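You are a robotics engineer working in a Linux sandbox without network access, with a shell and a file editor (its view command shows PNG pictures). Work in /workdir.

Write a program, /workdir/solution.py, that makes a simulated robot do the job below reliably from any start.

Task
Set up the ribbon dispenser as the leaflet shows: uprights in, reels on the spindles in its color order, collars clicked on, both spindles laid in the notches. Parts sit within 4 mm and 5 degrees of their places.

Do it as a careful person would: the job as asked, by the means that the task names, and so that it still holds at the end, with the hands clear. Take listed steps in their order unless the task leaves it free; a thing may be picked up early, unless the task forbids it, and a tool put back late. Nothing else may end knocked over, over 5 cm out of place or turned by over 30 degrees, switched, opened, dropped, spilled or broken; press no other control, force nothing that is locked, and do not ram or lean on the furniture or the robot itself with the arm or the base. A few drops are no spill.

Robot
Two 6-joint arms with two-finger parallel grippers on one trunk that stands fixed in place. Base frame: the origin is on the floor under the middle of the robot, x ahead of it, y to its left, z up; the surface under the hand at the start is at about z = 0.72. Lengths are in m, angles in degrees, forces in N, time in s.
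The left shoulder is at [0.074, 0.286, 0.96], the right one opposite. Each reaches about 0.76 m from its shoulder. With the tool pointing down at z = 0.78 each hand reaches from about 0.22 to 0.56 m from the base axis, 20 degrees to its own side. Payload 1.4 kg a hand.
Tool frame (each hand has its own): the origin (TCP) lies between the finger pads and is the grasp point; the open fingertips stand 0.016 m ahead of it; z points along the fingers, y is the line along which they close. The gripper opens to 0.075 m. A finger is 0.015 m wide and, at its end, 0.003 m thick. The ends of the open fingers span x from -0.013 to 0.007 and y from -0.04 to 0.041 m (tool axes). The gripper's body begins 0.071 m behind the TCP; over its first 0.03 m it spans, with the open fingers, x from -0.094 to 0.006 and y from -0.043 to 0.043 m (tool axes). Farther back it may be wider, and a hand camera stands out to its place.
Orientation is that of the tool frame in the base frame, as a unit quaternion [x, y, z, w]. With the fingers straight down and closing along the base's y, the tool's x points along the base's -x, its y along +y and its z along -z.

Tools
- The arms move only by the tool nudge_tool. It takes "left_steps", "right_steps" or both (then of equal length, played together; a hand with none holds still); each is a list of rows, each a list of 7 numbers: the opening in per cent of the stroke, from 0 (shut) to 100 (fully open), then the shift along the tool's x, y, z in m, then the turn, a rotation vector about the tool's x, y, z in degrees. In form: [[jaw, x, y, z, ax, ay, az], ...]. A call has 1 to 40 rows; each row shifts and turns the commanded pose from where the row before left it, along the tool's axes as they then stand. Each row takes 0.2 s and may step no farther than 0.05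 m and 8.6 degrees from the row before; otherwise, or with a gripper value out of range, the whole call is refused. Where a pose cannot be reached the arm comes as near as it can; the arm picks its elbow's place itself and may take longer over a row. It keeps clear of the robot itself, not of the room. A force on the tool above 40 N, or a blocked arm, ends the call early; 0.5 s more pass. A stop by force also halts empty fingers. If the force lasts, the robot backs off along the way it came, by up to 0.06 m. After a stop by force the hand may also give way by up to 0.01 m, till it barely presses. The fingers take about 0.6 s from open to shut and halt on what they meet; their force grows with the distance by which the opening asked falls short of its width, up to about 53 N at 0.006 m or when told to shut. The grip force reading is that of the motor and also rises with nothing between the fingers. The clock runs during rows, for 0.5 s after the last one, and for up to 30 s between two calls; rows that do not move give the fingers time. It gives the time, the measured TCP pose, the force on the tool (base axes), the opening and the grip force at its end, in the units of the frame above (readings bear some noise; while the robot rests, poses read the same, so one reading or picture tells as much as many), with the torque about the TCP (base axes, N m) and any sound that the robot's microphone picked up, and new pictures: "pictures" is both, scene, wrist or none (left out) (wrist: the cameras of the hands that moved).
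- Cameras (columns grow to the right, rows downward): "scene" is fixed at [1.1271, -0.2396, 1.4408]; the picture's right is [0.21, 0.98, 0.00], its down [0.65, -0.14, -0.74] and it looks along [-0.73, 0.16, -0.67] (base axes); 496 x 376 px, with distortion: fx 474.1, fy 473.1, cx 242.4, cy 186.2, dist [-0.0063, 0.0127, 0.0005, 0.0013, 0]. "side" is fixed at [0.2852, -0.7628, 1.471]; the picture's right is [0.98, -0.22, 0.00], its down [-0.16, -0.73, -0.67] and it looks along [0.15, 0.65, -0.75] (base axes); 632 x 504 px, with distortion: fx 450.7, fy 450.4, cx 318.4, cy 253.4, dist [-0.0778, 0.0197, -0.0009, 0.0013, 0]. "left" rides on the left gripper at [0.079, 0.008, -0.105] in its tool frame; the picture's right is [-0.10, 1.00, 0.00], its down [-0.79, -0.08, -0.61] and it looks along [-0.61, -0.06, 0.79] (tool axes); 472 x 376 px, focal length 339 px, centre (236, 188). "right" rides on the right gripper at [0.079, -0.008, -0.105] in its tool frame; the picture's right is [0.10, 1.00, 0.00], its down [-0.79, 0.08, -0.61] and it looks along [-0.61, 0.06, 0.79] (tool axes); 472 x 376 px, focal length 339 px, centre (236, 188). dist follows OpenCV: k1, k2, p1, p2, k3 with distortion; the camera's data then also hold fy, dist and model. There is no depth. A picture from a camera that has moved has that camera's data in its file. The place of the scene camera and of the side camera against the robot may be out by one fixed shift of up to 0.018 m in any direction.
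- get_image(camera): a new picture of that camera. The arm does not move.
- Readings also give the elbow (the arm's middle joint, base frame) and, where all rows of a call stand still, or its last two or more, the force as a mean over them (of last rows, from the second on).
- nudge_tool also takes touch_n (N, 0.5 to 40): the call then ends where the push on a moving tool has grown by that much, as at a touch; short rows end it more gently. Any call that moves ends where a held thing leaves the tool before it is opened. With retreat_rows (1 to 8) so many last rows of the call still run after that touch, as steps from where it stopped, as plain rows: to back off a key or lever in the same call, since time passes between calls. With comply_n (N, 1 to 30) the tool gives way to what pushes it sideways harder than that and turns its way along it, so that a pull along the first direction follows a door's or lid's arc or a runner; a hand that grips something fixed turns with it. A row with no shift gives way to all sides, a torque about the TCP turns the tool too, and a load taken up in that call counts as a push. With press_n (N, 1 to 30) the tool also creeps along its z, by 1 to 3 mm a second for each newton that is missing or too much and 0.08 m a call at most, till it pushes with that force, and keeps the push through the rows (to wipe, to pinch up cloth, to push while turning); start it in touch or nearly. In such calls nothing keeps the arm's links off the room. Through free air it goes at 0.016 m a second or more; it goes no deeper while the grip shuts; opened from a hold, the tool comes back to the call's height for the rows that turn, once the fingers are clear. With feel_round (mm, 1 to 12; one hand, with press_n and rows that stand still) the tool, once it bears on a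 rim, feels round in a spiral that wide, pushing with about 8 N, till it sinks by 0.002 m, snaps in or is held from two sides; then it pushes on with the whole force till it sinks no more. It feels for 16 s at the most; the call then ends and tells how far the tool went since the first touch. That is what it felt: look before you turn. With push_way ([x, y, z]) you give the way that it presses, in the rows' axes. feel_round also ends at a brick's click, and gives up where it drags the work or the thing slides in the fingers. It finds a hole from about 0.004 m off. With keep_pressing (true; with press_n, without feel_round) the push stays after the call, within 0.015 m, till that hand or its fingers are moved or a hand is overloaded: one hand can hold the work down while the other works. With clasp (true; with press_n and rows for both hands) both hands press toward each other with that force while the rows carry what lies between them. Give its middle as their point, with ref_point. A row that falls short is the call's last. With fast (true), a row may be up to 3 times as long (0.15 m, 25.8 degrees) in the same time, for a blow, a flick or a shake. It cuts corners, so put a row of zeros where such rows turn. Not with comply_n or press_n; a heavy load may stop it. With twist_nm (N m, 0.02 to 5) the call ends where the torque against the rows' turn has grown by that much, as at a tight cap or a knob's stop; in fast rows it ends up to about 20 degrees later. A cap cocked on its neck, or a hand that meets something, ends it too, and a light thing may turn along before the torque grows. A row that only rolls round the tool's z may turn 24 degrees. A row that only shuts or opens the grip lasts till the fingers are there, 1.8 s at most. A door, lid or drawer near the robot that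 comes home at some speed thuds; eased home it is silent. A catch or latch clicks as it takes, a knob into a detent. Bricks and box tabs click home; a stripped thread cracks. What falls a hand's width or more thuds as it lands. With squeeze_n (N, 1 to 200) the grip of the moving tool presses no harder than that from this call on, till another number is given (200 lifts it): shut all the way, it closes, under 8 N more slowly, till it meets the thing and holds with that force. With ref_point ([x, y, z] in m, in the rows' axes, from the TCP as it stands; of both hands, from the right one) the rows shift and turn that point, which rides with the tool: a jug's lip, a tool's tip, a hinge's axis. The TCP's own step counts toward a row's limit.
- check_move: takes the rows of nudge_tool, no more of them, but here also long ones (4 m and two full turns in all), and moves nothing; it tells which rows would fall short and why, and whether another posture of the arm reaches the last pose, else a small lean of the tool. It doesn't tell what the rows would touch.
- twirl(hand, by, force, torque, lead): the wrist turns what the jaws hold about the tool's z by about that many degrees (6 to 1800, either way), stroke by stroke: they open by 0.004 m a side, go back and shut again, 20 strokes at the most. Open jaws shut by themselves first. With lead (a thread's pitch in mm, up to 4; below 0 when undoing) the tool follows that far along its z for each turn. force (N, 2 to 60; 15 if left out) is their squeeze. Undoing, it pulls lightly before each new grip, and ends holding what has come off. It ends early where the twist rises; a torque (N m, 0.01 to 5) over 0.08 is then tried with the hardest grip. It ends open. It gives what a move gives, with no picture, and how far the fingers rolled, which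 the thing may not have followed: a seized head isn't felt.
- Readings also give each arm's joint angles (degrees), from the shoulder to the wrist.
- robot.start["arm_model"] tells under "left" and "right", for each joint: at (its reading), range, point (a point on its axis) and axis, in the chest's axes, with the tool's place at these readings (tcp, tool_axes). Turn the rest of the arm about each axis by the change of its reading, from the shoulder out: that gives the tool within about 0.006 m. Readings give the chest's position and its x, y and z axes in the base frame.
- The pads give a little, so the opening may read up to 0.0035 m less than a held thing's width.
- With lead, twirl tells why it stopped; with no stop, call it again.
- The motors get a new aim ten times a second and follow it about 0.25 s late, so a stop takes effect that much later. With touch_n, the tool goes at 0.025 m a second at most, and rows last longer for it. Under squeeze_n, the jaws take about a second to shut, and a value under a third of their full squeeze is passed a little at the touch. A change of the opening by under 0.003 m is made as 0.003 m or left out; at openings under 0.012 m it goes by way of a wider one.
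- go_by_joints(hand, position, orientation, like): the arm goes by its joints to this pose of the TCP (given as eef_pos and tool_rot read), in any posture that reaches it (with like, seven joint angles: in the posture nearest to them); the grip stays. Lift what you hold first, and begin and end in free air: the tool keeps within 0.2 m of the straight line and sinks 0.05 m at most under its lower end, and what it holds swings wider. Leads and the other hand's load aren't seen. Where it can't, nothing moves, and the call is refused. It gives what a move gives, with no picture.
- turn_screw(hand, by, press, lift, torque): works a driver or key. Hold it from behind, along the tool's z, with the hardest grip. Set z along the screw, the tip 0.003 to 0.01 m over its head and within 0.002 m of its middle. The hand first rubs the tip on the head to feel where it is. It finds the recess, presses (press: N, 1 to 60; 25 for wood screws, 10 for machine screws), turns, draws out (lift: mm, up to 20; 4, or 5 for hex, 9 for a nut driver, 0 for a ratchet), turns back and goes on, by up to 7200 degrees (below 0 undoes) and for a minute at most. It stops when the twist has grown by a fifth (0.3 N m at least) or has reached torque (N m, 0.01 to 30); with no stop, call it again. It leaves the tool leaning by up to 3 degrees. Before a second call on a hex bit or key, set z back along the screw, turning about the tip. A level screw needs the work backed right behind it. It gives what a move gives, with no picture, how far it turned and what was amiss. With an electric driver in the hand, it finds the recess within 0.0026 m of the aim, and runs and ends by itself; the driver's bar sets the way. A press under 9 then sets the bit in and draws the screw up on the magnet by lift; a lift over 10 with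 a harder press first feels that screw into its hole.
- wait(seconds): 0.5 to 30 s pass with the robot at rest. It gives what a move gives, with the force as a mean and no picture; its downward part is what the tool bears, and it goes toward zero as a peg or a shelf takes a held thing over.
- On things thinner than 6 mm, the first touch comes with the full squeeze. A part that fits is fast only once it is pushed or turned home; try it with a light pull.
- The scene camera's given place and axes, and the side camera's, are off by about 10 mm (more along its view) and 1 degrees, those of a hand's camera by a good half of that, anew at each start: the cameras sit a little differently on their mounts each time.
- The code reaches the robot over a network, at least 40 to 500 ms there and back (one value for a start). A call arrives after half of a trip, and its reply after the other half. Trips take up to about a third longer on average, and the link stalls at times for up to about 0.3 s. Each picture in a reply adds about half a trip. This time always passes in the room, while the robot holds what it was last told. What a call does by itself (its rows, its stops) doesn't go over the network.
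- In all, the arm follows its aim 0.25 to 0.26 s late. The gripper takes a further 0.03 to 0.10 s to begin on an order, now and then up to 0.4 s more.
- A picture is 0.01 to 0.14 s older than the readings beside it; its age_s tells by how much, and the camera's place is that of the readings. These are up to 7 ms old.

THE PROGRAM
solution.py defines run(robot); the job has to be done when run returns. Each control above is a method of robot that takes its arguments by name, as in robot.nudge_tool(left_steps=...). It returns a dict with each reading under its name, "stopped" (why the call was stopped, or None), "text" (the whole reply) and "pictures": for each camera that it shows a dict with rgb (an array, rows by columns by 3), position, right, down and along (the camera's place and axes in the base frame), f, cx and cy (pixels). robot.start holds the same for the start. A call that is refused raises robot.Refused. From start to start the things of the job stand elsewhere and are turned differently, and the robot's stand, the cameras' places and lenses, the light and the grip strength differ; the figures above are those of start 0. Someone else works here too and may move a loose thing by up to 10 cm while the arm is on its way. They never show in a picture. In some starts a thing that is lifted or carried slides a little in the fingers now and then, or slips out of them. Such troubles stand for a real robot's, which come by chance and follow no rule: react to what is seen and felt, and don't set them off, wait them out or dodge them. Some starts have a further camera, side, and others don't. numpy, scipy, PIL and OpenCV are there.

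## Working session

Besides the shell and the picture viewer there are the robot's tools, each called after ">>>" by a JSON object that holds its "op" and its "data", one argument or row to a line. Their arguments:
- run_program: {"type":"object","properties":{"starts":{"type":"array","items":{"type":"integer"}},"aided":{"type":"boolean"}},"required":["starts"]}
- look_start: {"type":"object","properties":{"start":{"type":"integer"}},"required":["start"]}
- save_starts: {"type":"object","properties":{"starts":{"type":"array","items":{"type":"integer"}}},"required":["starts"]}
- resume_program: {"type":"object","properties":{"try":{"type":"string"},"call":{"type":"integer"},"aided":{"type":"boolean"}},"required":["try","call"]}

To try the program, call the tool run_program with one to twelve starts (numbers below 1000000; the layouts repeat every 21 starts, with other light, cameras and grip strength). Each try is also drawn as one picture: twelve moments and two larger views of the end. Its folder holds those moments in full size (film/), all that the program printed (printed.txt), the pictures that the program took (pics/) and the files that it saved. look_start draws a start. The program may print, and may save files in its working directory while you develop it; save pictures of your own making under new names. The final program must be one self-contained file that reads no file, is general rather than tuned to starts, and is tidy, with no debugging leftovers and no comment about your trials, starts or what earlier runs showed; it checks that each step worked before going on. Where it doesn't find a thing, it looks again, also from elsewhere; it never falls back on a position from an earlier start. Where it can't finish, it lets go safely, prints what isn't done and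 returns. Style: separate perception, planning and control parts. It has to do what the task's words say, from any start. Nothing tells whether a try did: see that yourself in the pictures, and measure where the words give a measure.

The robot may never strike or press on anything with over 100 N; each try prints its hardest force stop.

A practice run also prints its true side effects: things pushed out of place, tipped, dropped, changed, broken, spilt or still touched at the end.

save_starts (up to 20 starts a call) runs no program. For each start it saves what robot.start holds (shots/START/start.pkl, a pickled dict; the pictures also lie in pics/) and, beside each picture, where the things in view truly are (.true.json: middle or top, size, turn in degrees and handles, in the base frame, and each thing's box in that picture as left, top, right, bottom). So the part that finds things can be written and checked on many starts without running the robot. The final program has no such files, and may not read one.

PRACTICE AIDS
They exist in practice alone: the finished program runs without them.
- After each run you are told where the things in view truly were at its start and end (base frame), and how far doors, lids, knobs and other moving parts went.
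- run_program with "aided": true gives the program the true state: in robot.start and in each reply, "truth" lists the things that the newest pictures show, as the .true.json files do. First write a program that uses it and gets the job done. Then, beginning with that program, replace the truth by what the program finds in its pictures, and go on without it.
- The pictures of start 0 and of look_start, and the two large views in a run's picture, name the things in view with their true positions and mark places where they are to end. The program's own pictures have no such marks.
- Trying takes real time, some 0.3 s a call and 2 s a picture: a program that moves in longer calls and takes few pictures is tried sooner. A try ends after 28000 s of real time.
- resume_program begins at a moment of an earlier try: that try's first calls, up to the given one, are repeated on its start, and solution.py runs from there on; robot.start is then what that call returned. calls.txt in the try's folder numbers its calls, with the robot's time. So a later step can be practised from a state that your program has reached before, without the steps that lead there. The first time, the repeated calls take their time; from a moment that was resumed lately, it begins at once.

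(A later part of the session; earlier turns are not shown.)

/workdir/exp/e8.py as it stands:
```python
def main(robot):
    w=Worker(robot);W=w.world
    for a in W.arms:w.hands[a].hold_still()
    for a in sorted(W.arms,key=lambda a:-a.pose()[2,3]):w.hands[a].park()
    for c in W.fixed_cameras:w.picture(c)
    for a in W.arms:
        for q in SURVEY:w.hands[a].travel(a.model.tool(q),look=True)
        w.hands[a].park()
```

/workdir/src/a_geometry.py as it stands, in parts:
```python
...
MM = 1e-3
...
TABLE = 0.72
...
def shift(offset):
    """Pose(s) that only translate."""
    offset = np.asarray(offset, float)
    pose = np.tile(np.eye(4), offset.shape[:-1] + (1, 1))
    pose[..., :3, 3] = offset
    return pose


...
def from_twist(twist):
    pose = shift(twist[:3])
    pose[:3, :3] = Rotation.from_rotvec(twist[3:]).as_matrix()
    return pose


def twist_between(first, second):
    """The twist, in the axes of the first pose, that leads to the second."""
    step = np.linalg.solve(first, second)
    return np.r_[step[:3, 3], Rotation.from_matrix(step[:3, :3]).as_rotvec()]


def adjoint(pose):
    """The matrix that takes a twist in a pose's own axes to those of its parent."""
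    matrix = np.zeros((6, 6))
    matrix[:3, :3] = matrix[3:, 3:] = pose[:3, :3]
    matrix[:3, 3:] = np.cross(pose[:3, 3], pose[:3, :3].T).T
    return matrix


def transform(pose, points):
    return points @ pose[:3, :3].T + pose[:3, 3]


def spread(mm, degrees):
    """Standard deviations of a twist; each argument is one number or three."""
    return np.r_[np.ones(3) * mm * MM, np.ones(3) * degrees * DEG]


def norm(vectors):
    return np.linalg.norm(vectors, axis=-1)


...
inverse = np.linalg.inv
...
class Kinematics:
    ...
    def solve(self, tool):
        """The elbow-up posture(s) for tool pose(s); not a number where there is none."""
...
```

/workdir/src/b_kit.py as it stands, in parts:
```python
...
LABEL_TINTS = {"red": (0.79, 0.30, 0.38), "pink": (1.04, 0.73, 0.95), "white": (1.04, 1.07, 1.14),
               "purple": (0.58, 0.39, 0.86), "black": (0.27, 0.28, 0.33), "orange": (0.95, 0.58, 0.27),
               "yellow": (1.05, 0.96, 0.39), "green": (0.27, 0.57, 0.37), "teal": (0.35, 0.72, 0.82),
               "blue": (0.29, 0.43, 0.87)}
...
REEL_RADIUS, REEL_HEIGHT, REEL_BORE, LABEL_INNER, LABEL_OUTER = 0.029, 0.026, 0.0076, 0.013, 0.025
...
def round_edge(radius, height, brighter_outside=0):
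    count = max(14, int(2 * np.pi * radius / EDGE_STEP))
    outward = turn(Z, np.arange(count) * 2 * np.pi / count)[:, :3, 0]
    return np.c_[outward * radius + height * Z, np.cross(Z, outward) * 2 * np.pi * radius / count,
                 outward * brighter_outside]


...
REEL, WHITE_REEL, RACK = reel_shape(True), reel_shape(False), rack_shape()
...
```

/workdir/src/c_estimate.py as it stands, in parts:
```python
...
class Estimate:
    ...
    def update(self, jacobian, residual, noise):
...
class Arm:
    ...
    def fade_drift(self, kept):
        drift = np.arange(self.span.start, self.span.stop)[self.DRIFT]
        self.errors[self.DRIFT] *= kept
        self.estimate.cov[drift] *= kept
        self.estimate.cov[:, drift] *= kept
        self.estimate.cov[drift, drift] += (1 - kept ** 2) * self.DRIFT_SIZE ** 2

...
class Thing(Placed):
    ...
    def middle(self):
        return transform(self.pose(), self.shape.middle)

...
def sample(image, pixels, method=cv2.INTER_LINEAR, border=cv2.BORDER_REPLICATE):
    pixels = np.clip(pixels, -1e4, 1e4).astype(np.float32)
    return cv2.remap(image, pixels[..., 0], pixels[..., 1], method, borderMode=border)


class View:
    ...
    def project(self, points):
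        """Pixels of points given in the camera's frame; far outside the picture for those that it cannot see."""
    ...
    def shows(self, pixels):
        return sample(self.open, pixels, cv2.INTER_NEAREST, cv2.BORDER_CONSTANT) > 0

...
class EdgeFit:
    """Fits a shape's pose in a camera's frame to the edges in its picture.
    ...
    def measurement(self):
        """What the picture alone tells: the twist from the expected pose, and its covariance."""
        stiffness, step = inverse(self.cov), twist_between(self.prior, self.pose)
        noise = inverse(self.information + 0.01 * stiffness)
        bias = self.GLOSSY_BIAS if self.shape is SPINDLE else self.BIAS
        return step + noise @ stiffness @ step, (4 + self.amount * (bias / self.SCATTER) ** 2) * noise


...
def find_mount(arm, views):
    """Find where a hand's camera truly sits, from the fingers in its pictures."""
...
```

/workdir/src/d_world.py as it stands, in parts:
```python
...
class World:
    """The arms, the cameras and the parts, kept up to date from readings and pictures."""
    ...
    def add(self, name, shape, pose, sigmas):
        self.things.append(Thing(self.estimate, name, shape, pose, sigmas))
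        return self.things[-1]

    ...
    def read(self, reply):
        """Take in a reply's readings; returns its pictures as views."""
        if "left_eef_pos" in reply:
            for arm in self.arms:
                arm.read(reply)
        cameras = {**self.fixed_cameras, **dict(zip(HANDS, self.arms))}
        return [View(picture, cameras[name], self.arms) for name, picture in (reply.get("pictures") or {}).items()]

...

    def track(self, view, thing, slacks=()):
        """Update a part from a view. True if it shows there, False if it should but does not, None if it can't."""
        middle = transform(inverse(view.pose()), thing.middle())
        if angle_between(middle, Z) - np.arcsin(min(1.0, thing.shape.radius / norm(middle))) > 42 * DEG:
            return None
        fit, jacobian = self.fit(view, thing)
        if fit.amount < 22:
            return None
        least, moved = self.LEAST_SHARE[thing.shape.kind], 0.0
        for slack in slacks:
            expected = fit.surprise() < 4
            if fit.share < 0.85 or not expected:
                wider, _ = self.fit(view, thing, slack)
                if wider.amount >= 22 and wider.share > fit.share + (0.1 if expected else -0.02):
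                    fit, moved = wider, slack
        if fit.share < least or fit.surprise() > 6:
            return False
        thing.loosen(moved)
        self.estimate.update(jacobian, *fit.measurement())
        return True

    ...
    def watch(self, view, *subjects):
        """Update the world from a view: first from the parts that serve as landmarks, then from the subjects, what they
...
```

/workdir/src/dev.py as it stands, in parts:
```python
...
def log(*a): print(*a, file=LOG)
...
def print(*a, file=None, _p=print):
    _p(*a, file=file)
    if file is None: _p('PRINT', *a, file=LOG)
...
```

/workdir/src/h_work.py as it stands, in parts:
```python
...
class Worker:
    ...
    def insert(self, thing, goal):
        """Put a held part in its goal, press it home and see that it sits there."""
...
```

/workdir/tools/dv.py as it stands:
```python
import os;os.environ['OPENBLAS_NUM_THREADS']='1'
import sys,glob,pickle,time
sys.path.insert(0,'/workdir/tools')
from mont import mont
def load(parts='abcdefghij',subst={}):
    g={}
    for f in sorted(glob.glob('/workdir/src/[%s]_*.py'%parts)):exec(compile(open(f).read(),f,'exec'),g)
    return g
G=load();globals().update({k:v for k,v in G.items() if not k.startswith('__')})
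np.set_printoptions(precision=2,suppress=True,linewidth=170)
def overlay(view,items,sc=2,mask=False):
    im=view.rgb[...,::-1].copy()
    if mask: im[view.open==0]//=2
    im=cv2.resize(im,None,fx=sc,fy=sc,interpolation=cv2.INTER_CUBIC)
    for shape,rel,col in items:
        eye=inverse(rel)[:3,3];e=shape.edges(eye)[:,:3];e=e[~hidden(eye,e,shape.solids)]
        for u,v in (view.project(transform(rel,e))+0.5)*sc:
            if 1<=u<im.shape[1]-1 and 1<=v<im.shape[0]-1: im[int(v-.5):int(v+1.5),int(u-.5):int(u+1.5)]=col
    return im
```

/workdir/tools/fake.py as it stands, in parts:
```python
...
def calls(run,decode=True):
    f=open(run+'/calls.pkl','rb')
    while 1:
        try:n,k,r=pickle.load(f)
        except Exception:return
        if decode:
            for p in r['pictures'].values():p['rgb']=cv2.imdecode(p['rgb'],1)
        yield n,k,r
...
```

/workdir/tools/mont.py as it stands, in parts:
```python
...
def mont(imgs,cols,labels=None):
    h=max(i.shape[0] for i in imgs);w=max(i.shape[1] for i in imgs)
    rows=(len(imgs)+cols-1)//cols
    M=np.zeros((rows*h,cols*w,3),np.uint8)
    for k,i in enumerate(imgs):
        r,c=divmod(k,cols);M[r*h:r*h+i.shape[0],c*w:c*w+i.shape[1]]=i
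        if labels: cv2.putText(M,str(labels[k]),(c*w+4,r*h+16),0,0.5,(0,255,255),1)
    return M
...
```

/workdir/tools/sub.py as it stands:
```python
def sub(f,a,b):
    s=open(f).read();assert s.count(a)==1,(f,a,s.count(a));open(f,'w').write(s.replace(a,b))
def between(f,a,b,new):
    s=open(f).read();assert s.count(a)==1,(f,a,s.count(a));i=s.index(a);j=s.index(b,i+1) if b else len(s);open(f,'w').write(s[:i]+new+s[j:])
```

>>> {"op": "run_program", "data": {
  "starts": [42,43,45,48,49,51,53,54,55,56,57,59],
  "aided": true
}}

```text
start 42: the program ran to its end; ended at 79 s after 22 calls; force stops 0; side effects: none; picture: runs/012_start42/film.png
truly, at the start (base frame, m): ribbon dispenser base middle [0.5, -0.07, 0.731], turned -90.0 degrees; notched upright middle [0.404, 0.27, 0.765], turned -68.0 degrees; notched upright middle [0.444, 0.287, 0.765], turned -68.0 degrees; ribbon spindle middle [0.647, 0.109, 0.731], turned -37.0 degrees; satin reel middle [0.319, -0.042, 0.733], turned -83.0 degrees; satin reel middle [0.293, -0.486, 0.733], turned 45.0 degrees; satin reel middle [0.641, -0.078, 0.733], turned -132.0 degrees; satin reel middle [0.309, -0.227, 0.733], turned -112.0 degrees; satin reel middle [0.655, 0.034, 0.733], turned -175.0 degrees; ribbon spindle middle [0.361, 0.056, 0.731], turned -70.0 degrees; satin reel middle [0.417, -0.327, 0.733], turned 135.0 degrees; satin reel middle [0.3, -0.14, 0.733], turned -86.0 degrees; satin reel middle [0.538, -0.322, 0.733], turned 64.0 degrees; satin reel middle [0.263, 0.059, 0.733], turned 105.0 degrees; satin reel middle [0.31, -0.378, 0.733], turned -95.0 degrees; spindle collar middle [0.468, -0.219, 0.726], turned 51.0 degrees
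truly, at the end (base frame, m): ribbon dispenser base middle [0.5, -0.07, 0.731], turned -90.0 degrees; notched upright middle [0.404, 0.27, 0.765], turned -68.0 degrees; notched upright middle [0.444, 0.287, 0.765], turned -68.0 degrees; ribbon spindle middle [0.647, 0.109, 0.731], turned -37.0 degrees; satin reel middle [0.319, -0.042, 0.733], turned -83.0 degrees; satin reel middle [0.293, -0.486, 0.733], turned 45.0 degrees; satin reel middle [0.641, -0.078, 0.733], turned -132.0 degrees; satin reel middle [0.309, -0.227, 0.733], turned -112.0 degrees; satin reel middle [0.655, 0.034, 0.733], turned -175.0 degrees; ribbon spindle middle [0.361, 0.056, 0.731], turned -70.0 degrees; satin reel middle [0.417, -0.327, 0.733], turned 135.0 degrees; satin reel middle [0.3, -0.14, 0.733], turned -86.0 degrees; satin reel middle [0.538, -0.322, 0.733], turned 64.0 degrees; satin reel middle [0.263, 0.059, 0.733], turned 105.0 degrees; satin reel middle [0.31, -0.378, 0.733], turned -95.0 degrees; spindle collar middle [0.468, -0.219, 0.726], turned 51.0 degrees

start 43: the program ran to its end; ended at 79 s after 22 calls; force stops 0; side effects: none; picture: runs/012_start43/film.png
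truly, at the start (base frame, m): ribbon dispenser base middle [0.597, -0.017, 0.731], turned 89.0 degrees; notched upright middle [0.293, 0.235, 0.765], turned -95.0 degrees; notched upright middle [0.337, 0.232, 0.765], turned -95.0 degrees; ribbon spindle middle [0.581, 0.299, 0.731], turned 117.0 degrees; satin reel middle [0.259, -0.004, 0.733], turned 65.0 degrees; satin reel middle [0.639, -0.201, 0.733], turned 79.0 degrees; satin reel middle [0.518, -0.196, 0.733], turned 176.0 degrees; satin reel middle [0.379, -0.194, 0.733], turned -155.0 degrees; satin reel middle [0.573, -0.297, 0.733], turned -38.0 degrees; ribbon spindle middle [0.421, 0.118, 0.731], turned -73.0 degrees; satin reel middle [0.446, -0.307, 0.733], turned -80.0 degrees; satin reel middle [0.348, -0.075, 0.733], turned -106.0 degrees; satin reel middle [0.281, -0.185, 0.733], turned 150.0 degrees; satin reel middle [0.285, 0.105, 0.733], turned -87.0 degrees; satin reel middle [0.316, -0.359, 0.733], turned 41.0 degrees; spindle collar middle [0.46, -0.076, 0.726], turned -57.0 degrees
truly, at the end (base frame, m): ribbon dispenser base middle [0.597, -0.017, 0.731], turned 89.0 degrees; notched upright middle [0.293, 0.235, 0.765], turned -95.0 degrees; notched upright middle [0.337, 0.232, 0.765], turned -95.0 degrees; ribbon spindle middle [0.581, 0.299, 0.731], turned 117.0 degrees; satin reel middle [0.259, -0.004, 0.733], turned 65.0 degrees; satin reel middle [0.639, -0.201, 0.733], turned 79.0 degrees; satin reel middle [0.518, -0.196, 0.733], turned 176.0 degrees; satin reel middle [0.379, -0.194, 0.733], turned -155.0 degrees; satin reel middle [0.573, -0.297, 0.733], turned -38.0 degrees; ribbon spindle middle [0.421, 0.118, 0.731], turned -73.0 degrees; satin reel middle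 [0.446, -0.307, 0.733], turned -80.0 degrees; satin reel middle [0.348, -0.075, 0.733], turned -106.0 degrees; satin reel middle [0.281, -0.185, 0.733], turned 150.0 degrees; satin reel middle [0.285, 0.105, 0.733], turned -87.0 degrees; satin reel middle [0.316, -0.359, 0.733], turned 41.0 degrees; spindle collar middle [0.46, -0.076, 0.726], turned -57.0 degrees

start 45: the program ran to its end; ended at 81 s after 22 calls; force stops 0; side effects: none; picture: runs/012_start45/film.png
truly, at the start (base frame, m): ribbon dispenser base middle [0.5, 0.03, 0.731], turned -90.0 degrees; notched upright middle [0.277, 0.314, 0.765], turned -92.0 degrees; notched upright middle [0.321, 0.313, 0.765], turned -92.0 degrees; ribbon spindle middle [0.553, 0.369, 0.731], turned 87.0 degrees; satin reel middle [0.289, 0.024, 0.733], turned -151.0 degrees; satin reel middle [0.435, -0.131, 0.733], turned 175.0 degrees; satin reel middle [0.656, 0.055, 0.733], turned -73.0 degrees; satin reel middle [0.299, -0.074, 0.733], turned -17.0 degrees; satin reel middle [0.654, -0.192, 0.733], turned 176.0 degrees; ribbon spindle middle [0.653, 0.198, 0.731], turned 17.0 degrees; satin reel middle [0.651, -0.051, 0.733], turned 142.0 degrees; satin reel middle [0.284, -0.367, 0.733], turned 157.0 degrees; satin reel middle [0.41, -0.228, 0.733], turned -19.0 degrees; satin reel middle [0.339, 0.178, 0.733], turned 173.0 degrees; satin reel middle [0.262, -0.192, 0.733], turned -111.0 degrees; spindle collar middle [0.331, -0.221, 0.726], turned -101.0 degrees
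truly, at the end (base frame, m): ribbon dispenser base middle [0.5, 0.03, 0.731], turned -90.0 degrees; notched upright middle [0.277, 0.314, 0.765], turned -92.0 degrees; notched upright middle [0.321, 0.313, 0.765], turned -92.0 degrees; ribbon spindle middle [0.553, 0.369, 0.731], turned 87.0 degrees; satin reel middle [0.289, 0.024, 0.733], turned -151.0 degrees; satin reel middle [0.435, -0.131, 0.733], turned 175.0 degrees; satin reel middle [0.656, 0.055, 0.733], turned -73.0 degrees; satin reel middle [0.299, -0.074, 0.733], turned -17.0 degrees; satin reel middle [0.654, -0.192, 0.733], turned 176.0 degrees; ribbon spindle middle [0.653, 0.198, 0.731], turned 17.0 degrees; satin reel middle [0.651, -0.051, 0.733], turned 142.0 degrees; satin reel middle [0.284, -0.367, 0.733], turned 157.0 degrees; satin reel middle [0.41, -0.228, 0.733], turned -19.0 degrees; satin reel middle [0.339, 0.178, 0.733], turned 173.0 degrees; satin reel middle [0.262, -0.192, 0.733], turned -111.0 degrees; spindle collar middle [0.331, -0.221, 0.726], turned -101.0 degrees

start 48: the program ran to its end; ended at 73 s after 22 calls; force stops 0; side effects: none; picture: runs/012_start48/film.png
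truly, at the start (base frame, m): ribbon dispenser base middle [0.552, 0.09, 0.731], turned -85.0 degrees; notched upright middle [0.347, 0.33, 0.765], turned -73.0 degrees; notched upright middle [0.389, 0.343, 0.765], turned -73.0 degrees; ribbon spindle middle [0.677, 0.164, 0.731], turned -136.0 degrees; satin reel middle [0.285, 0.108, 0.733], turned -77.0 degrees; satin reel middle [0.429, -0.094, 0.733], turned -103.0 degrees; satin reel middle [0.617, -0.19, 0.733], turned 128.0 degrees; satin reel middle [0.331, -0.074, 0.733], turned -100.0 degrees; satin reel middle [0.56, -0.09, 0.733], turned -83.0 degrees; ribbon spindle middle [0.581, 0.383, 0.731], turned 102.0 degrees; satin reel middle [0.512, -0.19, 0.733], turned -95.0 degrees; satin reel middle [0.338, 0.027, 0.733], turned -91.0 degrees; satin reel middle [0.401, -0.194, 0.733], turned -86.0 degrees; satin reel middle [0.321, 0.205, 0.733], turned -93.0 degrees; satin reel middle [0.312, -0.171, 0.733], turned -23.0 degrees; spindle collar middle [0.713, 0.009, 0.726], turned -167.0 degrees
truly, at the end (base frame, m): ribbon dispenser base middle [0.552, 0.09, 0.731], turned -85.0 degrees; notched upright middle [0.347, 0.33, 0.765], turned -73.0 degrees; notched upright middle [0.389, 0.343, 0.765], turned -73.0 degrees; ribbon spindle middle [0.677, 0.164, 0.731], turned -136.0 degrees; satin reel middle [0.285, 0.108, 0.733], turned -77.0 degrees; satin reel middle [0.429, -0.094, 0.733], turned -103.0 degrees; satin reel middle [0.617, -0.19, 0.733], turned 128.0 degrees; satin reel middle [0.331, -0.074, 0.733], turned -100.0 degrees; satin reel middle [0.56, -0.09, 0.733], turned -83.0 degrees; ribbon spindle middle [0.581, 0.383, 0.731], turned 102.0 degrees; satin reel middle [0.512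, -0.19, 0.733], turned -95.0 degrees; satin reel middle [0.338, 0.027, 0.733], turned -91.0 degrees; satin reel middle [0.401, -0.194, 0.733], turned -86.0 degrees; satin reel middle [0.321, 0.205, 0.733], turned -93.0 degrees; satin reel middle [0.312, -0.171, 0.733], turned -23.0 degrees; spindle collar middle [0.713, 0.009, 0.726], turned -167.0 degrees

start 49: the program ran to its end; ended at 82 s after 22 calls; force stops 0; side effects: none; picture: runs/012_start49/film.png
truly, at the start (base frame, m): ribbon dispenser base middle [0.596, -0.028, 0.731], turned 86.0 degrees; notched upright middle [0.295, 0.236, 0.765], turned -95.0 degrees; notched upright middle [0.339, 0.231, 0.765], turned -95.0 degrees; ribbon spindle middle [0.236, 0.201, 0.731], turned -4.0 degrees; satin reel middle [0.355, -0.025, 0.733], turned 90.0 degrees; satin reel middle [0.564, -0.302, 0.733], turned 149.0 degrees; satin reel middle [0.539, -0.204, 0.733], turned 83.0 degrees; satin reel middle [0.285, -0.218, 0.733], turned -96.0 degrees; satin reel middle [0.648, -0.255, 0.733], turned 179.0 degrees; ribbon spindle middle [0.585, 0.125, 0.731], turned 91.0 degrees; satin reel middle [0.374, -0.167, 0.733], turned 43.0 degrees; satin reel middle [0.252, -0.044, 0.733], turned -23.0 degrees; satin reel middle [0.401, -0.299, 0.733], turned 123.0 degrees; satin reel middle [0.405, 0.111, 0.733], turned 4.0 degrees; satin reel middle [0.309, -0.364, 0.733], turned -165.0 degrees; spindle collar middle [0.43, 0.326, 0.726], turned 97.0 degrees
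truly, at the end (base frame, m): ribbon dispenser base middle [0.596, -0.028, 0.731], turned 86.0 degrees; notched upright middle [0.295, 0.236, 0.765], turned -95.0 degrees; notched upright middle [0.339, 0.231, 0.765], turned -95.0 degrees; ribbon spindle middle [0.236, 0.201, 0.731], turned -4.0 degrees; satin reel middle [0.355, -0.025, 0.733], turned 90.0 degrees; satin reel middle [0.564, -0.302, 0.733], turned 149.0 degrees; satin reel middle [0.539, -0.204, 0.733], turned 83.0 degrees; satin reel middle [0.285, -0.218, 0.733], turned -96.0 degrees; satin reel middle [0.648, -0.255, 0.733], turned 179.0 degrees; ribbon spindle middle [0.585, 0.125, 0.731], turned 91.0 degrees; satin reel middle [0.374, -0.167, 0.733], turned 43.0 degrees; satin reel middle [0.252, -0.044, 0.733], turned -23.0 degrees; satin reel middle [0.401, -0.299, 0.733], turned 123.0 degrees; satin reel middle [0.405, 0.111, 0.733], turned 4.0 degrees; satin reel middle [0.309, -0.364, 0.733], turned -165.0 degrees; spindle collar middle [0.43, 0.326, 0.726], turned 97.0 degrees

start 51: the program ran to its end; ended at 73 s after 22 calls; force stops 0; side effects: none; picture: runs/012_start51/film.png
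truly, at the start (base frame, m): ribbon dispenser base middle [0.556, -0.007, 0.731], turned 7.0 degrees; notched upright middle [0.281, 0.184, 0.765], turned -84.0 degrees; notched upright middle [0.325, 0.189, 0.765], turned -84.0 degrees; ribbon spindle middle [0.576, 0.246, 0.731], turned -73.0 degrees; satin reel middle [0.238, -0.067, 0.733], turned -32.0 degrees; satin reel middle [0.403, -0.245, 0.733], turned -53.0 degrees; satin reel middle [0.348, -0.104, 0.733], turned 5.0 degrees; satin reel middle [0.291, -0.21, 0.733], turned 89.0 degrees; satin reel middle [0.596, -0.199, 0.733], turned 65.0 degrees; ribbon spindle middle [0.55, 0.14, 0.822], turned -91.0 degrees; satin reel middle [0.408, -0.339, 0.733], turned -82.0 degrees; satin reel middle [0.644, -0.324, 0.733], turned -173.0 degrees; satin reel middle [0.302, -0.469, 0.733], turned 99.0 degrees; satin reel middle [0.291, 0.031, 0.733], turned 34.0 degrees; satin reel middle [0.301, -0.377, 0.733], turned -126.0 degrees; spindle collar middle [0.407, 0.25, 0.726], turned -28.0 degrees
truly, at the end (base frame, m): ribbon dispenser base middle [0.556, -0.007, 0.731], turned 7.0 degrees; notched upright middle [0.281, 0.184, 0.765], turned -84.0 degrees; notched upright middle [0.325, 0.189, 0.765], turned -84.0 degrees; ribbon spindle middle [0.576, 0.246, 0.731], turned -73.0 degrees; satin reel middle [0.238, -0.067, 0.733], turned -32.0 degrees; satin reel middle [0.403, -0.245, 0.733], turned -53.0 degrees; satin reel middle [0.348, -0.104, 0.733], turned 5.0 degrees; satin reel middle [0.291, -0.21, 0.733], turned 89.0 degrees; satin reel middle [0.596, -0.199, 0.733], turned 65.0 degrees; ribbon spindle middle [0.55, 0.14, 0.822], turned -91.0 degrees; satin reel middle [0.408, -0.339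, 0.733], turned -82.0 degrees; satin reel middle [0.644, -0.324, 0.733], turned -173.0 degrees; satin reel middle [0.302, -0.469, 0.733], turned 99.0 degrees; satin reel middle [0.291, 0.031, 0.733], turned 34.0 degrees; satin reel middle [0.301, -0.377, 0.733], turned -126.0 degrees; spindle collar middle [0.407, 0.25, 0.726], turned -28.0 degrees

start 53: the program ran to its end; ended at 75 s after 22 calls; force stops 0; side effects: none; picture: runs/012_start53/film.png
truly, at the start (base frame, m): ribbon dispenser base middle [0.479, -0.016, 0.731], turned -92.0 degrees; notched upright middle [0.229, 0.211, 0.765], turned -95.0 degrees; notched upright middle [0.273, 0.206, 0.765], turned -95.0 degrees; ribbon spindle middle [0.6, 0.032, 0.741], turned -152.0 degrees; satin reel middle [0.329, 0.036, 0.733], turned 37.0 degrees; satin reel middle [0.225, -0.082, 0.733], turned 176.0 degrees; satin reel middle [0.538, -0.214, 0.733], turned 103.0 degrees; satin reel middle [0.24, -0.212, 0.733], turned -126.0 degrees; satin reel middle [0.367, -0.319, 0.733], turned -73.0 degrees; ribbon spindle middle [0.526, 0.229, 0.731], turned -87.0 degrees; satin reel middle [0.453, -0.288, 0.733], turned -94.0 degrees; satin reel middle [0.312, -0.086, 0.733], turned 171.0 degrees; satin reel middle [0.256, -0.461, 0.733], turned -117.0 degrees; satin reel middle [0.226, 0.032, 0.733], turned -110.0 degrees; satin reel middle [0.275, -0.339, 0.733], turned -73.0 degrees; spindle collar middle [0.394, -0.209, 0.726], turned 167.0 degrees
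truly, at the end (base frame, m): ribbon dispenser base middle [0.479, -0.016, 0.731], turned -92.0 degrees; notched upright middle [0.229, 0.211, 0.765], turned -95.0 degrees; notched upright middle [0.273, 0.206, 0.765], turned -95.0 degrees; ribbon spindle middle [0.6, 0.032, 0.741], turned -152.0 degrees; satin reel middle [0.329, 0.036, 0.733], turned 37.0 degrees; satin reel middle [0.225, -0.082, 0.733], turned 176.0 degrees; satin reel middle [0.538, -0.214, 0.733], turned 103.0 degrees; satin reel middle [0.24, -0.212, 0.733], turned -126.0 degrees; satin reel middle [0.367, -0.319, 0.733], turned -73.0 degrees; ribbon spindle middle [0.526, 0.229, 0.731], turned -87.0 degrees; satin reel middle [0.453, -0.288, 0.733], turned -94.0 degrees; satin reel middle [0.312, -0.086, 0.733], turned 171.0 degrees; satin reel middle [0.256, -0.461, 0.733], turned -117.0 degrees; satin reel middle [0.226, 0.032, 0.733], turned -110.0 degrees; satin reel middle [0.275, -0.339, 0.733], turned -73.0 degrees; spindle collar middle [0.394, -0.209, 0.726], turned 167.0 degrees

start 54: the program ran to its end; ended at 83 s after 22 calls; force stops 0; side effects: none; picture: runs/012_start54/film.png
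truly, at the start (base frame, m): ribbon dispenser base middle [0.6, -0.02, 0.731], turned -90.0 degrees; notched upright middle [0.374, 0.255, 0.765], turned -89.0 degrees; notched upright middle [0.418, 0.256, 0.765], turned -89.0 degrees; ribbon spindle middle [0.388, 0.142, 0.731], turned -98.0 degrees; satin reel middle [0.456, -0.252, 0.733], turned 167.0 degrees; satin reel middle [0.775, -0.205, 0.733], turned -171.0 degrees; satin reel middle [0.551, -0.275, 0.733], turned 96.0 degrees; satin reel middle [0.359, -0.107, 0.733], turned -150.0 degrees; satin reel middle [0.568, -0.181, 0.733], turned -82.0 degrees; ribbon spindle middle [0.753, 0.083, 0.731], turned -24.0 degrees; satin reel middle [0.736, -0.079, 0.733], turned 92.0 degrees; satin reel middle [0.449, -0.103, 0.733], turned -91.0 degrees; satin reel middle [0.652, -0.195, 0.733], turned 93.0 degrees; satin reel middle [0.552, 0.305, 0.733], turned 161.0 degrees; satin reel middle [0.41, -0.42, 0.733], turned -138.0 degrees; spindle collar middle [0.386, -0.019, 0.726], turned -24.0 degrees
truly, at the end (base frame, m): ribbon dispenser base middle [0.6, -0.02, 0.731], turned -90.0 degrees; notched upright middle [0.374, 0.255, 0.765], turned -89.0 degrees; notched upright middle [0.418, 0.256, 0.765], turned -89.0 degrees; ribbon spindle middle [0.388, 0.142, 0.731], turned -98.0 degrees; satin reel middle [0.456, -0.252, 0.733], turned 167.0 degrees; satin reel middle [0.775, -0.205, 0.733], turned -171.0 degrees; satin reel middle [0.551, -0.275, 0.733], turned 96.0 degrees; satin reel middle [0.359, -0.107, 0.733], turned -150.0 degrees; satin reel middle [0.568, -0.181, 0.733], turned -82.0 degrees; ribbon spindle middle [0.753, 0.083, 0.731], turned -24.0 degrees; satin reel middle [0.736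, -0.079, 0.733], turned 92.0 degrees; satin reel middle [0.449, -0.103, 0.733], turned -91.0 degrees; satin reel middle [0.652, -0.195, 0.733], turned 93.0 degrees; satin reel middle [0.552, 0.305, 0.733], turned 161.0 degrees; satin reel middle [0.41, -0.42, 0.733], turned -138.0 degrees; spindle collar middle [0.386, -0.019, 0.726], turned -24.0 degrees

start 55: the program ran to its end; ended at 83 s after 22 calls; force stops 0; side effects: none; picture: runs/012_start55/film.png
truly, at the start (base frame, m): ribbon dispenser base middle [0.5, 0.13, 0.731], turned -90.0 degrees; notched upright middle [0.271, 0.417, 0.765], turned -85.0 degrees; notched upright middle [0.314, 0.421, 0.765], turned -85.0 degrees; ribbon spindle middle [0.44, 0.282, 0.731], turned 97.0 degrees; satin reel middle [0.295, 0.15, 0.733], turned -90.0 degrees; satin reel middle [0.292, -0.042, 0.733], turned 99.0 degrees; satin reel middle [0.633, -0.007, 0.733], turned -113.0 degrees; satin reel middle [0.423, -0.04, 0.733], turned 89.0 degrees; satin reel middle [0.37, -0.16, 0.733], turned -99.0 degrees; ribbon spindle middle [0.627, 0.161, 0.741], turned -36.0 degrees; satin reel middle [0.508, -0.138, 0.733], turned 26.0 degrees; satin reel middle [0.329, 0.046, 0.733], turned 86.0 degrees; satin reel middle [0.634, 0.093, 0.733], turned -81.0 degrees; satin reel middle [0.293, 0.231, 0.733], turned 11.0 degrees; satin reel middle [0.271, -0.174, 0.733], turned -20.0 degrees; spindle collar middle [0.52, 0.45, 0.726], turned 22.0 degrees
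truly, at the end (base frame, m): ribbon dispenser base middle [0.5, 0.13, 0.731], turned -90.0 degrees; notched upright middle [0.271, 0.417, 0.765], turned -85.0 degrees; notched upright middle [0.314, 0.421, 0.765], turned -85.0 degrees; ribbon spindle middle [0.44, 0.282, 0.731], turned 97.0 degrees; satin reel middle [0.295, 0.15, 0.733], turned -90.0 degrees; satin reel middle [0.292, -0.042, 0.733], turned 99.0 degrees; satin reel middle [0.633, -0.007, 0.733], turned -113.0 degrees; satin reel middle [0.423, -0.04, 0.733], turned 89.0 degrees; satin reel middle [0.37, -0.16, 0.733], turned -99.0 degrees; ribbon spindle middle [0.627, 0.161, 0.741], turned -36.0 degrees; satin reel middle [0.508, -0.138, 0.733], turned 26.0 degrees; satin reel middle [0.329, 0.046, 0.733], turned 86.0 degrees; satin reel middle [0.634, 0.093, 0.733], turned -81.0 degrees; satin reel middle [0.293, 0.231, 0.733], turned 11.0 degrees; satin reel middle [0.271, -0.174, 0.733], turned -20.0 degrees; spindle collar middle [0.52, 0.45, 0.726], turned 22.0 degrees

start 56: the program ran to its end; ended at 76 s after 22 calls; force stops 0; side effects: none; picture: runs/012_start56/film.png
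truly, at the start (base frame, m): ribbon dispenser base middle [0.654, 0.006, 0.731], turned 138.0 degrees; notched upright middle [0.364, 0.236, 0.765], turned -101.0 degrees; notched upright middle [0.407, 0.227, 0.765], turned -101.0 degrees; ribbon spindle middle [0.727, 0.236, 0.731], turned 54.0 degrees; satin reel middle [0.373, 0.072, 0.733], turned -94.0 degrees; satin reel middle [0.422, -0.363, 0.733], turned 74.0 degrees; satin reel middle [0.644, -0.186, 0.733], turned 101.0 degrees; satin reel middle [0.418, -0.176, 0.733], turned -79.0 degrees; satin reel middle [0.734, -0.29, 0.733], turned 105.0 degrees; ribbon spindle middle [0.575, 0.262, 0.731], turned -178.0 degrees; satin reel middle [0.606, -0.286, 0.733], turned -154.0 degrees; satin reel middle [0.39, -0.018, 0.733], turned -83.0 degrees; satin reel middle [0.518, -0.211, 0.733], turned -89.0 degrees; satin reel middle [0.468, 0.1, 0.733], turned 2.0 degrees; satin reel middle [0.366, -0.271, 0.733], turned -90.0 degrees; spindle collar middle [0.48, -0.069, 0.726], turned -14.0 degrees
truly, at the end (base frame, m): ribbon dispenser base middle [0.654, 0.006, 0.731], turned 138.0 degrees; notched upright middle [0.364, 0.236, 0.765], turned -101.0 degrees; notched upright middle [0.407, 0.227, 0.765], turned -101.0 degrees; ribbon spindle middle [0.727, 0.236, 0.731], turned 54.0 degrees; satin reel middle [0.373, 0.072, 0.733], turned -94.0 degrees; satin reel middle [0.422, -0.363, 0.733], turned 74.0 degrees; satin reel middle [0.644, -0.186, 0.733], turned 101.0 degrees; satin reel middle [0.418, -0.176, 0.733], turned -79.0 degrees; satin reel middle [0.734, -0.29, 0.733], turned 105.0 degrees; ribbon spindle middle [0.575, 0.262, 0.731], turned -178.0 degrees; satin reel middle [0.606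, -0.286, 0.733], turned -154.0 degrees; satin reel middle [0.39, -0.018, 0.733], turned -83.0 degrees; satin reel middle [0.518, -0.211, 0.733], turned -89.0 degrees; satin reel middle [0.468, 0.1, 0.733], turned 2.0 degrees; satin reel middle [0.366, -0.271, 0.733], turned -90.0 degrees; spindle collar middle [0.48, -0.069, 0.726], turned -14.0 degrees

start 57: the program ran to its end; ended at 79 s after 22 calls; force stops 0; side effects: none; picture: runs/012_start57/film.png
truly, at the start (base frame, m): ribbon dispenser base middle [0.48, 0.006, 0.731], turned 175.0 degrees; notched upright middle [0.288, 0.28, 0.765], turned -90.0 degrees; notched upright middle [0.332, 0.28, 0.765], turned -90.0 degrees; ribbon spindle middle [0.25, 0.029, 0.726], turned 88.0 degrees; satin reel middle [0.267, 0.162, 0.733], turned -103.0 degrees; satin reel middle [0.385, -0.142, 0.733], turned -90.0 degrees; satin reel middle [0.644, 0.162, 0.733], turned 175.0 degrees; satin reel middle [0.299, -0.201, 0.733], turned 112.0 degrees; satin reel middle [0.656, -0.082, 0.733], turned -4.0 degrees; ribbon spindle middle [0.635, 0.054, 0.731], turned 155.0 degrees; satin reel middle [0.432, -0.225, 0.733], turned -53.0 degrees; satin reel middle [0.276, -0.042, 0.733], turned -58.0 degrees; satin reel middle [0.64, -0.196, 0.733], turned 112.0 degrees; satin reel middle [0.479, 0.354, 0.733], turned 145.0 degrees; satin reel middle [0.27, -0.314, 0.733], turned -28.0 degrees; spindle collar middle [0.337, 0.131, 0.726], turned -111.0 degrees
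truly, at the end (base frame, m): ribbon dispenser base middle [0.48, 0.006, 0.731], turned 175.0 degrees; notched upright middle [0.288, 0.28, 0.765], turned -90.0 degrees; notched upright middle [0.332, 0.28, 0.765], turned -90.0 degrees; ribbon spindle middle [0.25, 0.029, 0.726], turned 88.0 degrees; satin reel middle [0.267, 0.162, 0.733], turned -103.0 degrees; satin reel middle [0.385, -0.142, 0.733], turned -90.0 degrees; satin reel middle [0.644, 0.162, 0.733], turned 175.0 degrees; satin reel middle [0.299, -0.201, 0.733], turned 112.0 degrees; satin reel middle [0.656, -0.082, 0.733], turned -4.0 degrees; ribbon spindle middle [0.635, 0.054, 0.731], turned 155.0 degrees; satin reel middle [0.432, -0.225, 0.733], turned -53.0 degrees; satin reel middle [0.276, -0.042, 0.733], turned -58.0 degrees; satin reel middle [0.64, -0.196, 0.733], turned 112.0 degrees; satin reel middle [0.479, 0.354, 0.733], turned 145.0 degrees; satin reel middle [0.27, -0.314, 0.733], turned -28.0 degrees; spindle collar middle [0.337, 0.131, 0.726], turned -111.0 degrees

start 59: the program ran to its end; ended at 73 s after 22 calls; force stops 0; side effects: none; picture: runs/012_start59/film.png
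truly, at the start (base frame, m): ribbon dispenser base middle [0.565, 0.041, 0.731], turned -12.0 degrees; notched upright middle [0.304, 0.217, 0.765], turned -66.0 degrees; notched upright middle [0.344, 0.234, 0.765], turned -66.0 degrees; ribbon spindle middle [0.435, 0.195, 0.822], turned -87.0 degrees; satin reel middle [0.307, 0.011, 0.733], turned -83.0 degrees; satin reel middle [0.406, -0.166, 0.733], turned 82.0 degrees; satin reel middle [0.58, -0.199, 0.733], turned -19.0 degrees; satin reel middle [0.291, -0.216, 0.733], turned -94.0 degrees; satin reel middle [0.365, -0.088, 0.733], turned 178.0 degrees; ribbon spindle middle [0.559, 0.242, 0.822], turned -100.0 degrees; satin reel middle [0.483, -0.299, 0.733], turned 178.0 degrees; satin reel middle [0.28, -0.092, 0.733], turned -99.0 degrees; satin reel middle [0.396, -0.29, 0.733], turned 37.0 degrees; satin reel middle [0.329, 0.109, 0.733], turned -87.0 degrees; satin reel middle [0.282, -0.392, 0.733], turned -64.0 degrees; spindle collar middle [0.451, 0.34, 0.726], turned 55.0 degrees
truly, at the end (base frame, m): ribbon dispenser base middle [0.565, 0.041, 0.731], turned -12.0 degrees; notched upright middle [0.304, 0.217, 0.765], turned -66.0 degrees; notched upright middle [0.344, 0.234, 0.765], turned -66.0 degrees; ribbon spindle middle [0.435, 0.195, 0.822], turned -87.0 degrees; satin reel middle [0.307, 0.011, 0.733], turned -83.0 degrees; satin reel middle [0.406, -0.166, 0.733], turned 82.0 degrees; satin reel middle [0.58, -0.199, 0.733], turned -19.0 degrees; satin reel middle [0.291, -0.216, 0.733], turned -94.0 degrees; satin reel middle [0.365, -0.088, 0.733], turned 178.0 degrees; ribbon spindle middle [0.559, 0.242, 0.822], turned -100.0 degrees; satin reel middle [0.483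, -0.299, 0.733], turned 178.0 degrees; satin reel middle [0.28, -0.092, 0.733], turned -99.0 degrees; satin reel middle [0.396, -0.29, 0.733], turned 37.0 degrees; satin reel middle [0.329, 0.109, 0.733], turned -87.0 degrees; satin reel middle [0.282, -0.392, 0.733], turned -64.0 degrees; spindle collar middle [0.451, 0.34, 0.726], turned 55.0 degrees
```

```bash
cd /workdir
cat > src/e_find.py <<'E'
# ======================================================================================================================
# Perception: finding parts whose places are not known
# ======================================================================================================================

GRID_CELL = 2 * MM
GRID = np.dstack(np.meshgrid(np.arange(0.12, 0.92, GRID_CELL), np.arange(-0.64, 0.64, GRID_CELL), TABLE, indexing="ij"))


def peaks(scores, count, spacing, least):
    """The cells of the grid with the highest scores, some way apart."""
    scores = scores.astype(np.float32)
    for _ in range(count):
        row, column = np.unravel_index(scores.argmax(), scores.shape)
        if scores[row, column] < least:
            return
        cv2.circle(scores, (int(column), int(row)), int(spacing / GRID_CELL), -1, -1)
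        yield row, column


def label_colour(view, pose):
    """The name of the colour on the top of a reel with this pose in a camera's frame; None if it is not a known one."""
    colours = []
    for radii in ((0.017, 0.021), ((REEL_BORE + LABEL_INNER) / 2, (LABEL_OUTER + REEL_RADIUS) / 2)):
        points = np.concatenate([round_edge(radius, REEL_HEIGHT)[:, :3] for radius in radii])
        pixels = view.project(transform(pose, points[None]))
        if view.shows(pixels).mean() < 0.4:
            return None
        colours.append(np.median(sample(view.rgb, pixels)[view.shows(pixels)], axis=0) + 1)
    errors = {name: np.log(colours[0] / colours[1] / tint) for name, tint in LABEL_TINTS.items()}
    distances = {name: norm(error - 0.5 * error.mean()) for name, error in errors.items()}
    name = min(distances, key=distances.get)
    return name if distances[name] < 0.45 else None


def spot_reels(view):
    """The reels that lie flat in a view, even if its camera is placed only roughly: pairs of colour and fit."""
    camera, pixels = view.pose(), view.pixels(GRID + REEL_HEIGHT * Z)
    paleness = np.log(sample(view.rgb.min(axis=2), pixels) + np.float32(20))
    inside = cv2.blur(view.shows(pixels).astype(np.float32), (25, 25)) > 0.8
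    radii = np.hypot(*np.indices((35, 35)) - 17) * GRID_CELL
    rings = np.digitize(radii, [REEL_BORE, LABEL_INNER, LABEL_OUTER, REEL_RADIUS])
    scores = [cv2.matchTemplate(paleness, cv2.GaussianBlur(np.float32([0, 1, label, 1, 0.1])[rings], (0, 0), 0.7),
                                cv2.TM_CCOEFF_NORMED) for label in (0, 1)]
    found = []
    for cell in peaks(np.pad(np.maximum(*scores), 17) * inside, 14, 0.045, 0.45):
        pose, cov = inverse(camera) @ shift(GRID[cell]), np.diag(spread(2, 3) ** 2)
        cov[:3, :3] += 0.04 ** 2 * np.outer(*[camera[:3, 3] - GRID[cell]] * 2)
        white = label_colour(view, pose) == "white"
        fit = EdgeFit(view, WHITE_REEL if white else REEL, pose, cov)
        colour = label_colour(view, fit.pose)
        if colour and fit.share > 0.72 and white == (colour == "white"):
            found.append((colour, fit))
    return found


def locate_reels(world, views, colours):
    """Put the reels of these colours where most views agree that they lie, and correct the cameras by them."""
    sightings = [sighting for view in views for sighting in spot_reels(view)]
    accepted = []
    for colour in colours:
        fits = [fit for name, fit in sightings if name == colour]
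        if fits:
            places = np.array([(fit.view.pose() @ fit.prior)[:3, 3] for fit in fits])
            agree = cdist(places, places) < 0.06
            group = agree[(agree @ [fit.share ** 4 * fit.amount for fit in fits]).argmax()]
            reel = world.add(colour, WHITE_REEL if colour == "white" else REEL, shift(places[group].mean(axis=0)),
                             spread([25, 25, 0.1], 0.1))
            accepted += [(reel, fit) for fit, agrees in zip(fits, group) if agrees]
    for view in views:
        world.recall(view)
        for reel, fit in accepted:
            if fit.view is view:
                world.take_fit(reel, fit)


E
python3 - <<'E'
import sys;sys.path.insert(0,'tools')
from sub import *
sub('src/d_world.py','''    def track(self''','''    def take_fit(self, reel, fit):
        """Update from a fit of a reel that was made without regard to where the reel was expected."""
        step, noise = fit.measurement()
        residual = twist_between(inverse(fit.view.pose()) @ reel.pose(), fit.prior @ from_twist(step))
        jacobian = adjoint(inverse(reel.pose())) @ (reel.jacobian() - fit.view.jacobian())
        noise = noise + np.diag(spread(1, [1, 1, 90]) ** 2)
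        if residual @ np.linalg.solve(jacobian @ self.estimate.cov @ jacobian.T + noise, residual) < 6 ** 2:
            self.estimate.update(jacobian, residual, noise)

    def recall(self, view):
        """Get ready to work on an earlier view, in which its arm had another drift."""
        if view.stance:
            view.camera.fade_drift(0.2)

    def track(self''')
E
cat > tools/t14.py <<'E'
from dv import *
from fake import calls
def survey(run):
    C=list(calls(run));W=World(C[0][2]);V=[];T={}
    for i,(n,k,r) in enumerate(C):
        if i>22:break
        v=W.read(r);V+=v if i else []
        for t in r.get('truth') or []:T[t['name'].split()[-1],tuple(t['centre'])]=t
    V.sort(key=lambda v:v.stance is None)
    for a in W.arms:find_mount(a,[v for v in V if v.camera is a])
    return W,V,T
def err(th,T):
    c=[np.array(p) for k,p in T if k==th.shape.kind];return norm(np.array(c)-th.middle()).min()*1e3 if c else -1
def calibrate(W,V):
    locate_reels(W,V,LABEL_TINTS)
    e0=[err(r,T) for r in W.things]
    W.estimate.cov*=6
    for v in V:W.recall(v);W.watch(v)
    return e0
if __name__=='__main__':
  for run in sys.argv[1:]:
    t=time.time();W,V,T=survey(run);e0=calibrate(W,V)
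    print(run[-2:],len(W.things),'%.1f'%max(e0),np.array([err(r,T) for r in W.things]).round(1),'%.0fs'%(time.time()-t),flush=True)
E
python3 tools/t14.py runs/012_start4* > /tmp/a.txt 2>&1 & python3 tools/t14.py runs/012_start5*; wait; cat /tmp/a.txt
```

```text
51 10 3.5 [2.3 1.4 2.5 2.2 0.7 1.3 0.8 2.5 3.1 2.5] 7s
53 9 4.5 [3.3 3.7 2.4 3.6 3.2 2.6 3.8 3.1 3.5] 6s
54 10 2.7 [3.5 3.6 3.9 3.7 3.7 3.1 3.6 3.7 3.4 3.6] 7s
55 10 4.1 [1.3 0.9 2.6 1.2 1.1 1.4 0.1 2.3 1.7 1.5] 7s
56 10 6.6 [6.4 3.8 5.5 5.1 4.5 5.2 6.2 5.2 7.3 4.9] 6s
57 10 11.7 [ 6.   9.6  8.5 10.  10.5 10.5  8.4 11.4  5.3 11.1] 8s
59 10 5.3 [5.4 4.4 3.3 4.5 5.  3.3 5.2 4.1 5.9 3.5] 6s
42 10 5.1 [3.7 4.7 4.2 4.1 4.1 4.6 4.  4.4 2.6 4.1] 7s
43 10 3.4 [2.5 3.2 3.2 2.7 3.7 3.3 2.4 2.3 2.5 2.3] 6s
45 10 7.1 [7.3 5.7 8.5 6.9 6.5 7.4 3.5 5.7 8.3 5.4] 7s
48 10 5.5 [2.3 2.9 5.8 1.9 4.6 4.6 2.7 3.4 3.5 2.1] 6s
49 10 4.6 [2.1 4.5 3.4 3.2 4.6 3.6 2.5 3.3 1.7 4.3] 5s
```

```bash
cd /workdir && cat > tools/t15.py <<'E'
from t14 import *
import t14
out=[]
for run in sys.argv[1:]:
    W,V,T=survey(run);t14.T=T;calibrate(W,V);print(run[-2:],set(LABEL_TINTS)-{r.name for r in W.things})
    A=np.array([r.middle()[:2] for r in W.things]);B=np.array([p[:2] for k,p in T if k=='reel']);B=B[cdist(A,B).argmin(1)]
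    M,_=cv2.estimateAffinePartial2D(B*1e3,A*1e3,ransacReprojThreshold=20);f=lambda p:np.r_[M@[p[0],p[1],1e-3],0];print(' scale',np.hypot(*M[0,:2]),'res',norm(np.array([f(b)[:2] for b in B])-A)*1e3)
    pts={'base':[f(p)+.742*Z for k,p in T if k=='base'],'upr':[f(p)+.804*Z for k,p in T if k=='upright'],'spin':[f(p)+p[2]*Z for k,p in T if k=='spindle'],'coll':[f(p)+.732*Z+.01*X for k,p in T if k=='collar']}
    R={k:[] for k in pts};R['table']=[];R['tabsd']=[]
    for v in V:
        l=np.log(cv2.GaussianBlur(v.rgb.astype(np.float32),(0,0),1)+6);t=np.dstack([l.mean(2),l[...,0]-l[...,1],l[...,1]-l[...,2]])
        g=GRID[60:290:3,170:520:3];px=v.pixels(g);s=sample(t,px)[v.shows(px)]
        if len(s)<100:continue
        m=np.median(s,0);R['table'].append(m);R['tabsd'].append(np.median(abs(s-m),0))
        for k in pts:
            if pts[k]:px=v.pixels(np.array(pts[k])[None]);R[k]+=list(sample(t,px)[v.shows(px)]-m)
    for k in R:print('  ',k,*np.percentile(R[k],[15,50,85],axis=0).T)
    ims=[np.where(v.shows(px)[...,None],sample(v.rgb,px),np.nan) for v in V for px in [v.pixels(GRID+.011*Z)]]
    out.append(np.nan_to_num(np.nanmedian(ims,0))[::-1,::-1,::-1].astype(np.uint8))
cv2.imwrite('v/a.jpg',mont(out,2),[cv2.IMWRITE_JPEG_QUALITY,95])
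E
python3 tools/t15.py runs/012_start{53,57,45,49} 2>/dev/null
```

```text
53 {'teal'}
 scale 0.9974604964238771 res [0.56 0.12 0.34 0.47 0.29 0.22 0.61 0.71 0.43]
   base [-0.1  -0.06 -0.02] [0.16 0.19 0.21] [0.22 0.25 0.28]
   upr [0.04 0.65 0.77] [-0.11 -0.1  -0.  ] [-0.14 -0.12  0.01]
   spin [-0.13  0.15  0.38] [-0.13 -0.1  -0.05] [-0.19 -0.15 -0.09]
   coll [-0.57 -0.09  0.43] [0.01 0.05 0.08] [0.43 0.5  0.6 ]
   table [4.46 4.53 4.6 ] [0.07 0.16 0.18] [0.2  0.23 0.27]
   tabsd [0.1  0.12 0.14] [0.01 0.02 0.02] [0.01 0.02 0.03]
57 set()
 scale 0.9940664506112846 res [0.12 0.04 0.21 0.17 0.15 0.15 0.2  0.29 0.37 0.27]
   base [-0.03  0.    0.01] [0.14 0.16 0.17] [0.16 0.2  0.2 ]
   upr [0.46 0.59 0.71] [-0.15 -0.13 -0.12] [-0.22 -0.18 -0.14]
   spin [0.15 0.36 0.49] [-0.16 -0.14 -0.12] [-0.22 -0.2  -0.16]
   coll [-0.42 -0.11  0.03] [-0.    0.07  0.09] [0.29 0.57 0.59]
   table [4.53 4.79 5.1 ] [0.14 0.15 0.16] [0.22 0.23 0.25]
   tabsd [0.11 0.13 0.14] [0.01 0.01 0.02] [0.01 0.02 0.03]
45 set()
 scale 0.9993521747928994 res [0.1  0.38 0.44 0.48 0.22 0.19 0.31 0.61 0.54 0.22]
   base [-0.06 -0.03 -0.01] [0.15 0.16 0.17] [0.2  0.22 0.23]
   upr [0.73 0.76 0.79] [-0.14 -0.13 -0.12] [-0.13 -0.13 -0.12]
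   spin [0.22 0.42 0.55] [-0.14 -0.13 -0.11] [-0.17 -0.15 -0.13]
   coll [-0.27  0.01  0.38] [-0.01  0.05  0.07] [0.42 0.53 0.59]
   table [4.7  4.77 4.85] [0.14 0.16 0.17] [0.14 0.17 0.19]
   tabsd [0.1  0.11 0.13] [0.01 0.01 0.03] [0.01 0.02 0.04]
49 set()
 scale 1.0014272127380197 res [0.05 0.14 0.3  0.21 0.29 0.58 0.61 0.66 0.38 0.06]
   base [-0.06 -0.04 -0.02] [0.16 0.16 0.19] [0.19 0.21 0.24]
   upr [0.75 0.78 0.81] [-0.12 -0.09 -0.09] [-0.12 -0.11 -0.1 ]
   spin [0.06 0.37 0.53] [-0.15 -0.13 -0.11] [-0.18 -0.16 -0.14]
   coll [-0.21  0.36  0.48] [-0.01  0.03  0.07] [0.35 0.5  0.59]
   table [4.41 4.52 4.67] [0.06 0.14 0.21] [0.13 0.2  0.26]
   tabsd [0.1  0.12 0.14] [0.01 0.02 0.03] [0.02 0.02 0.03]
```

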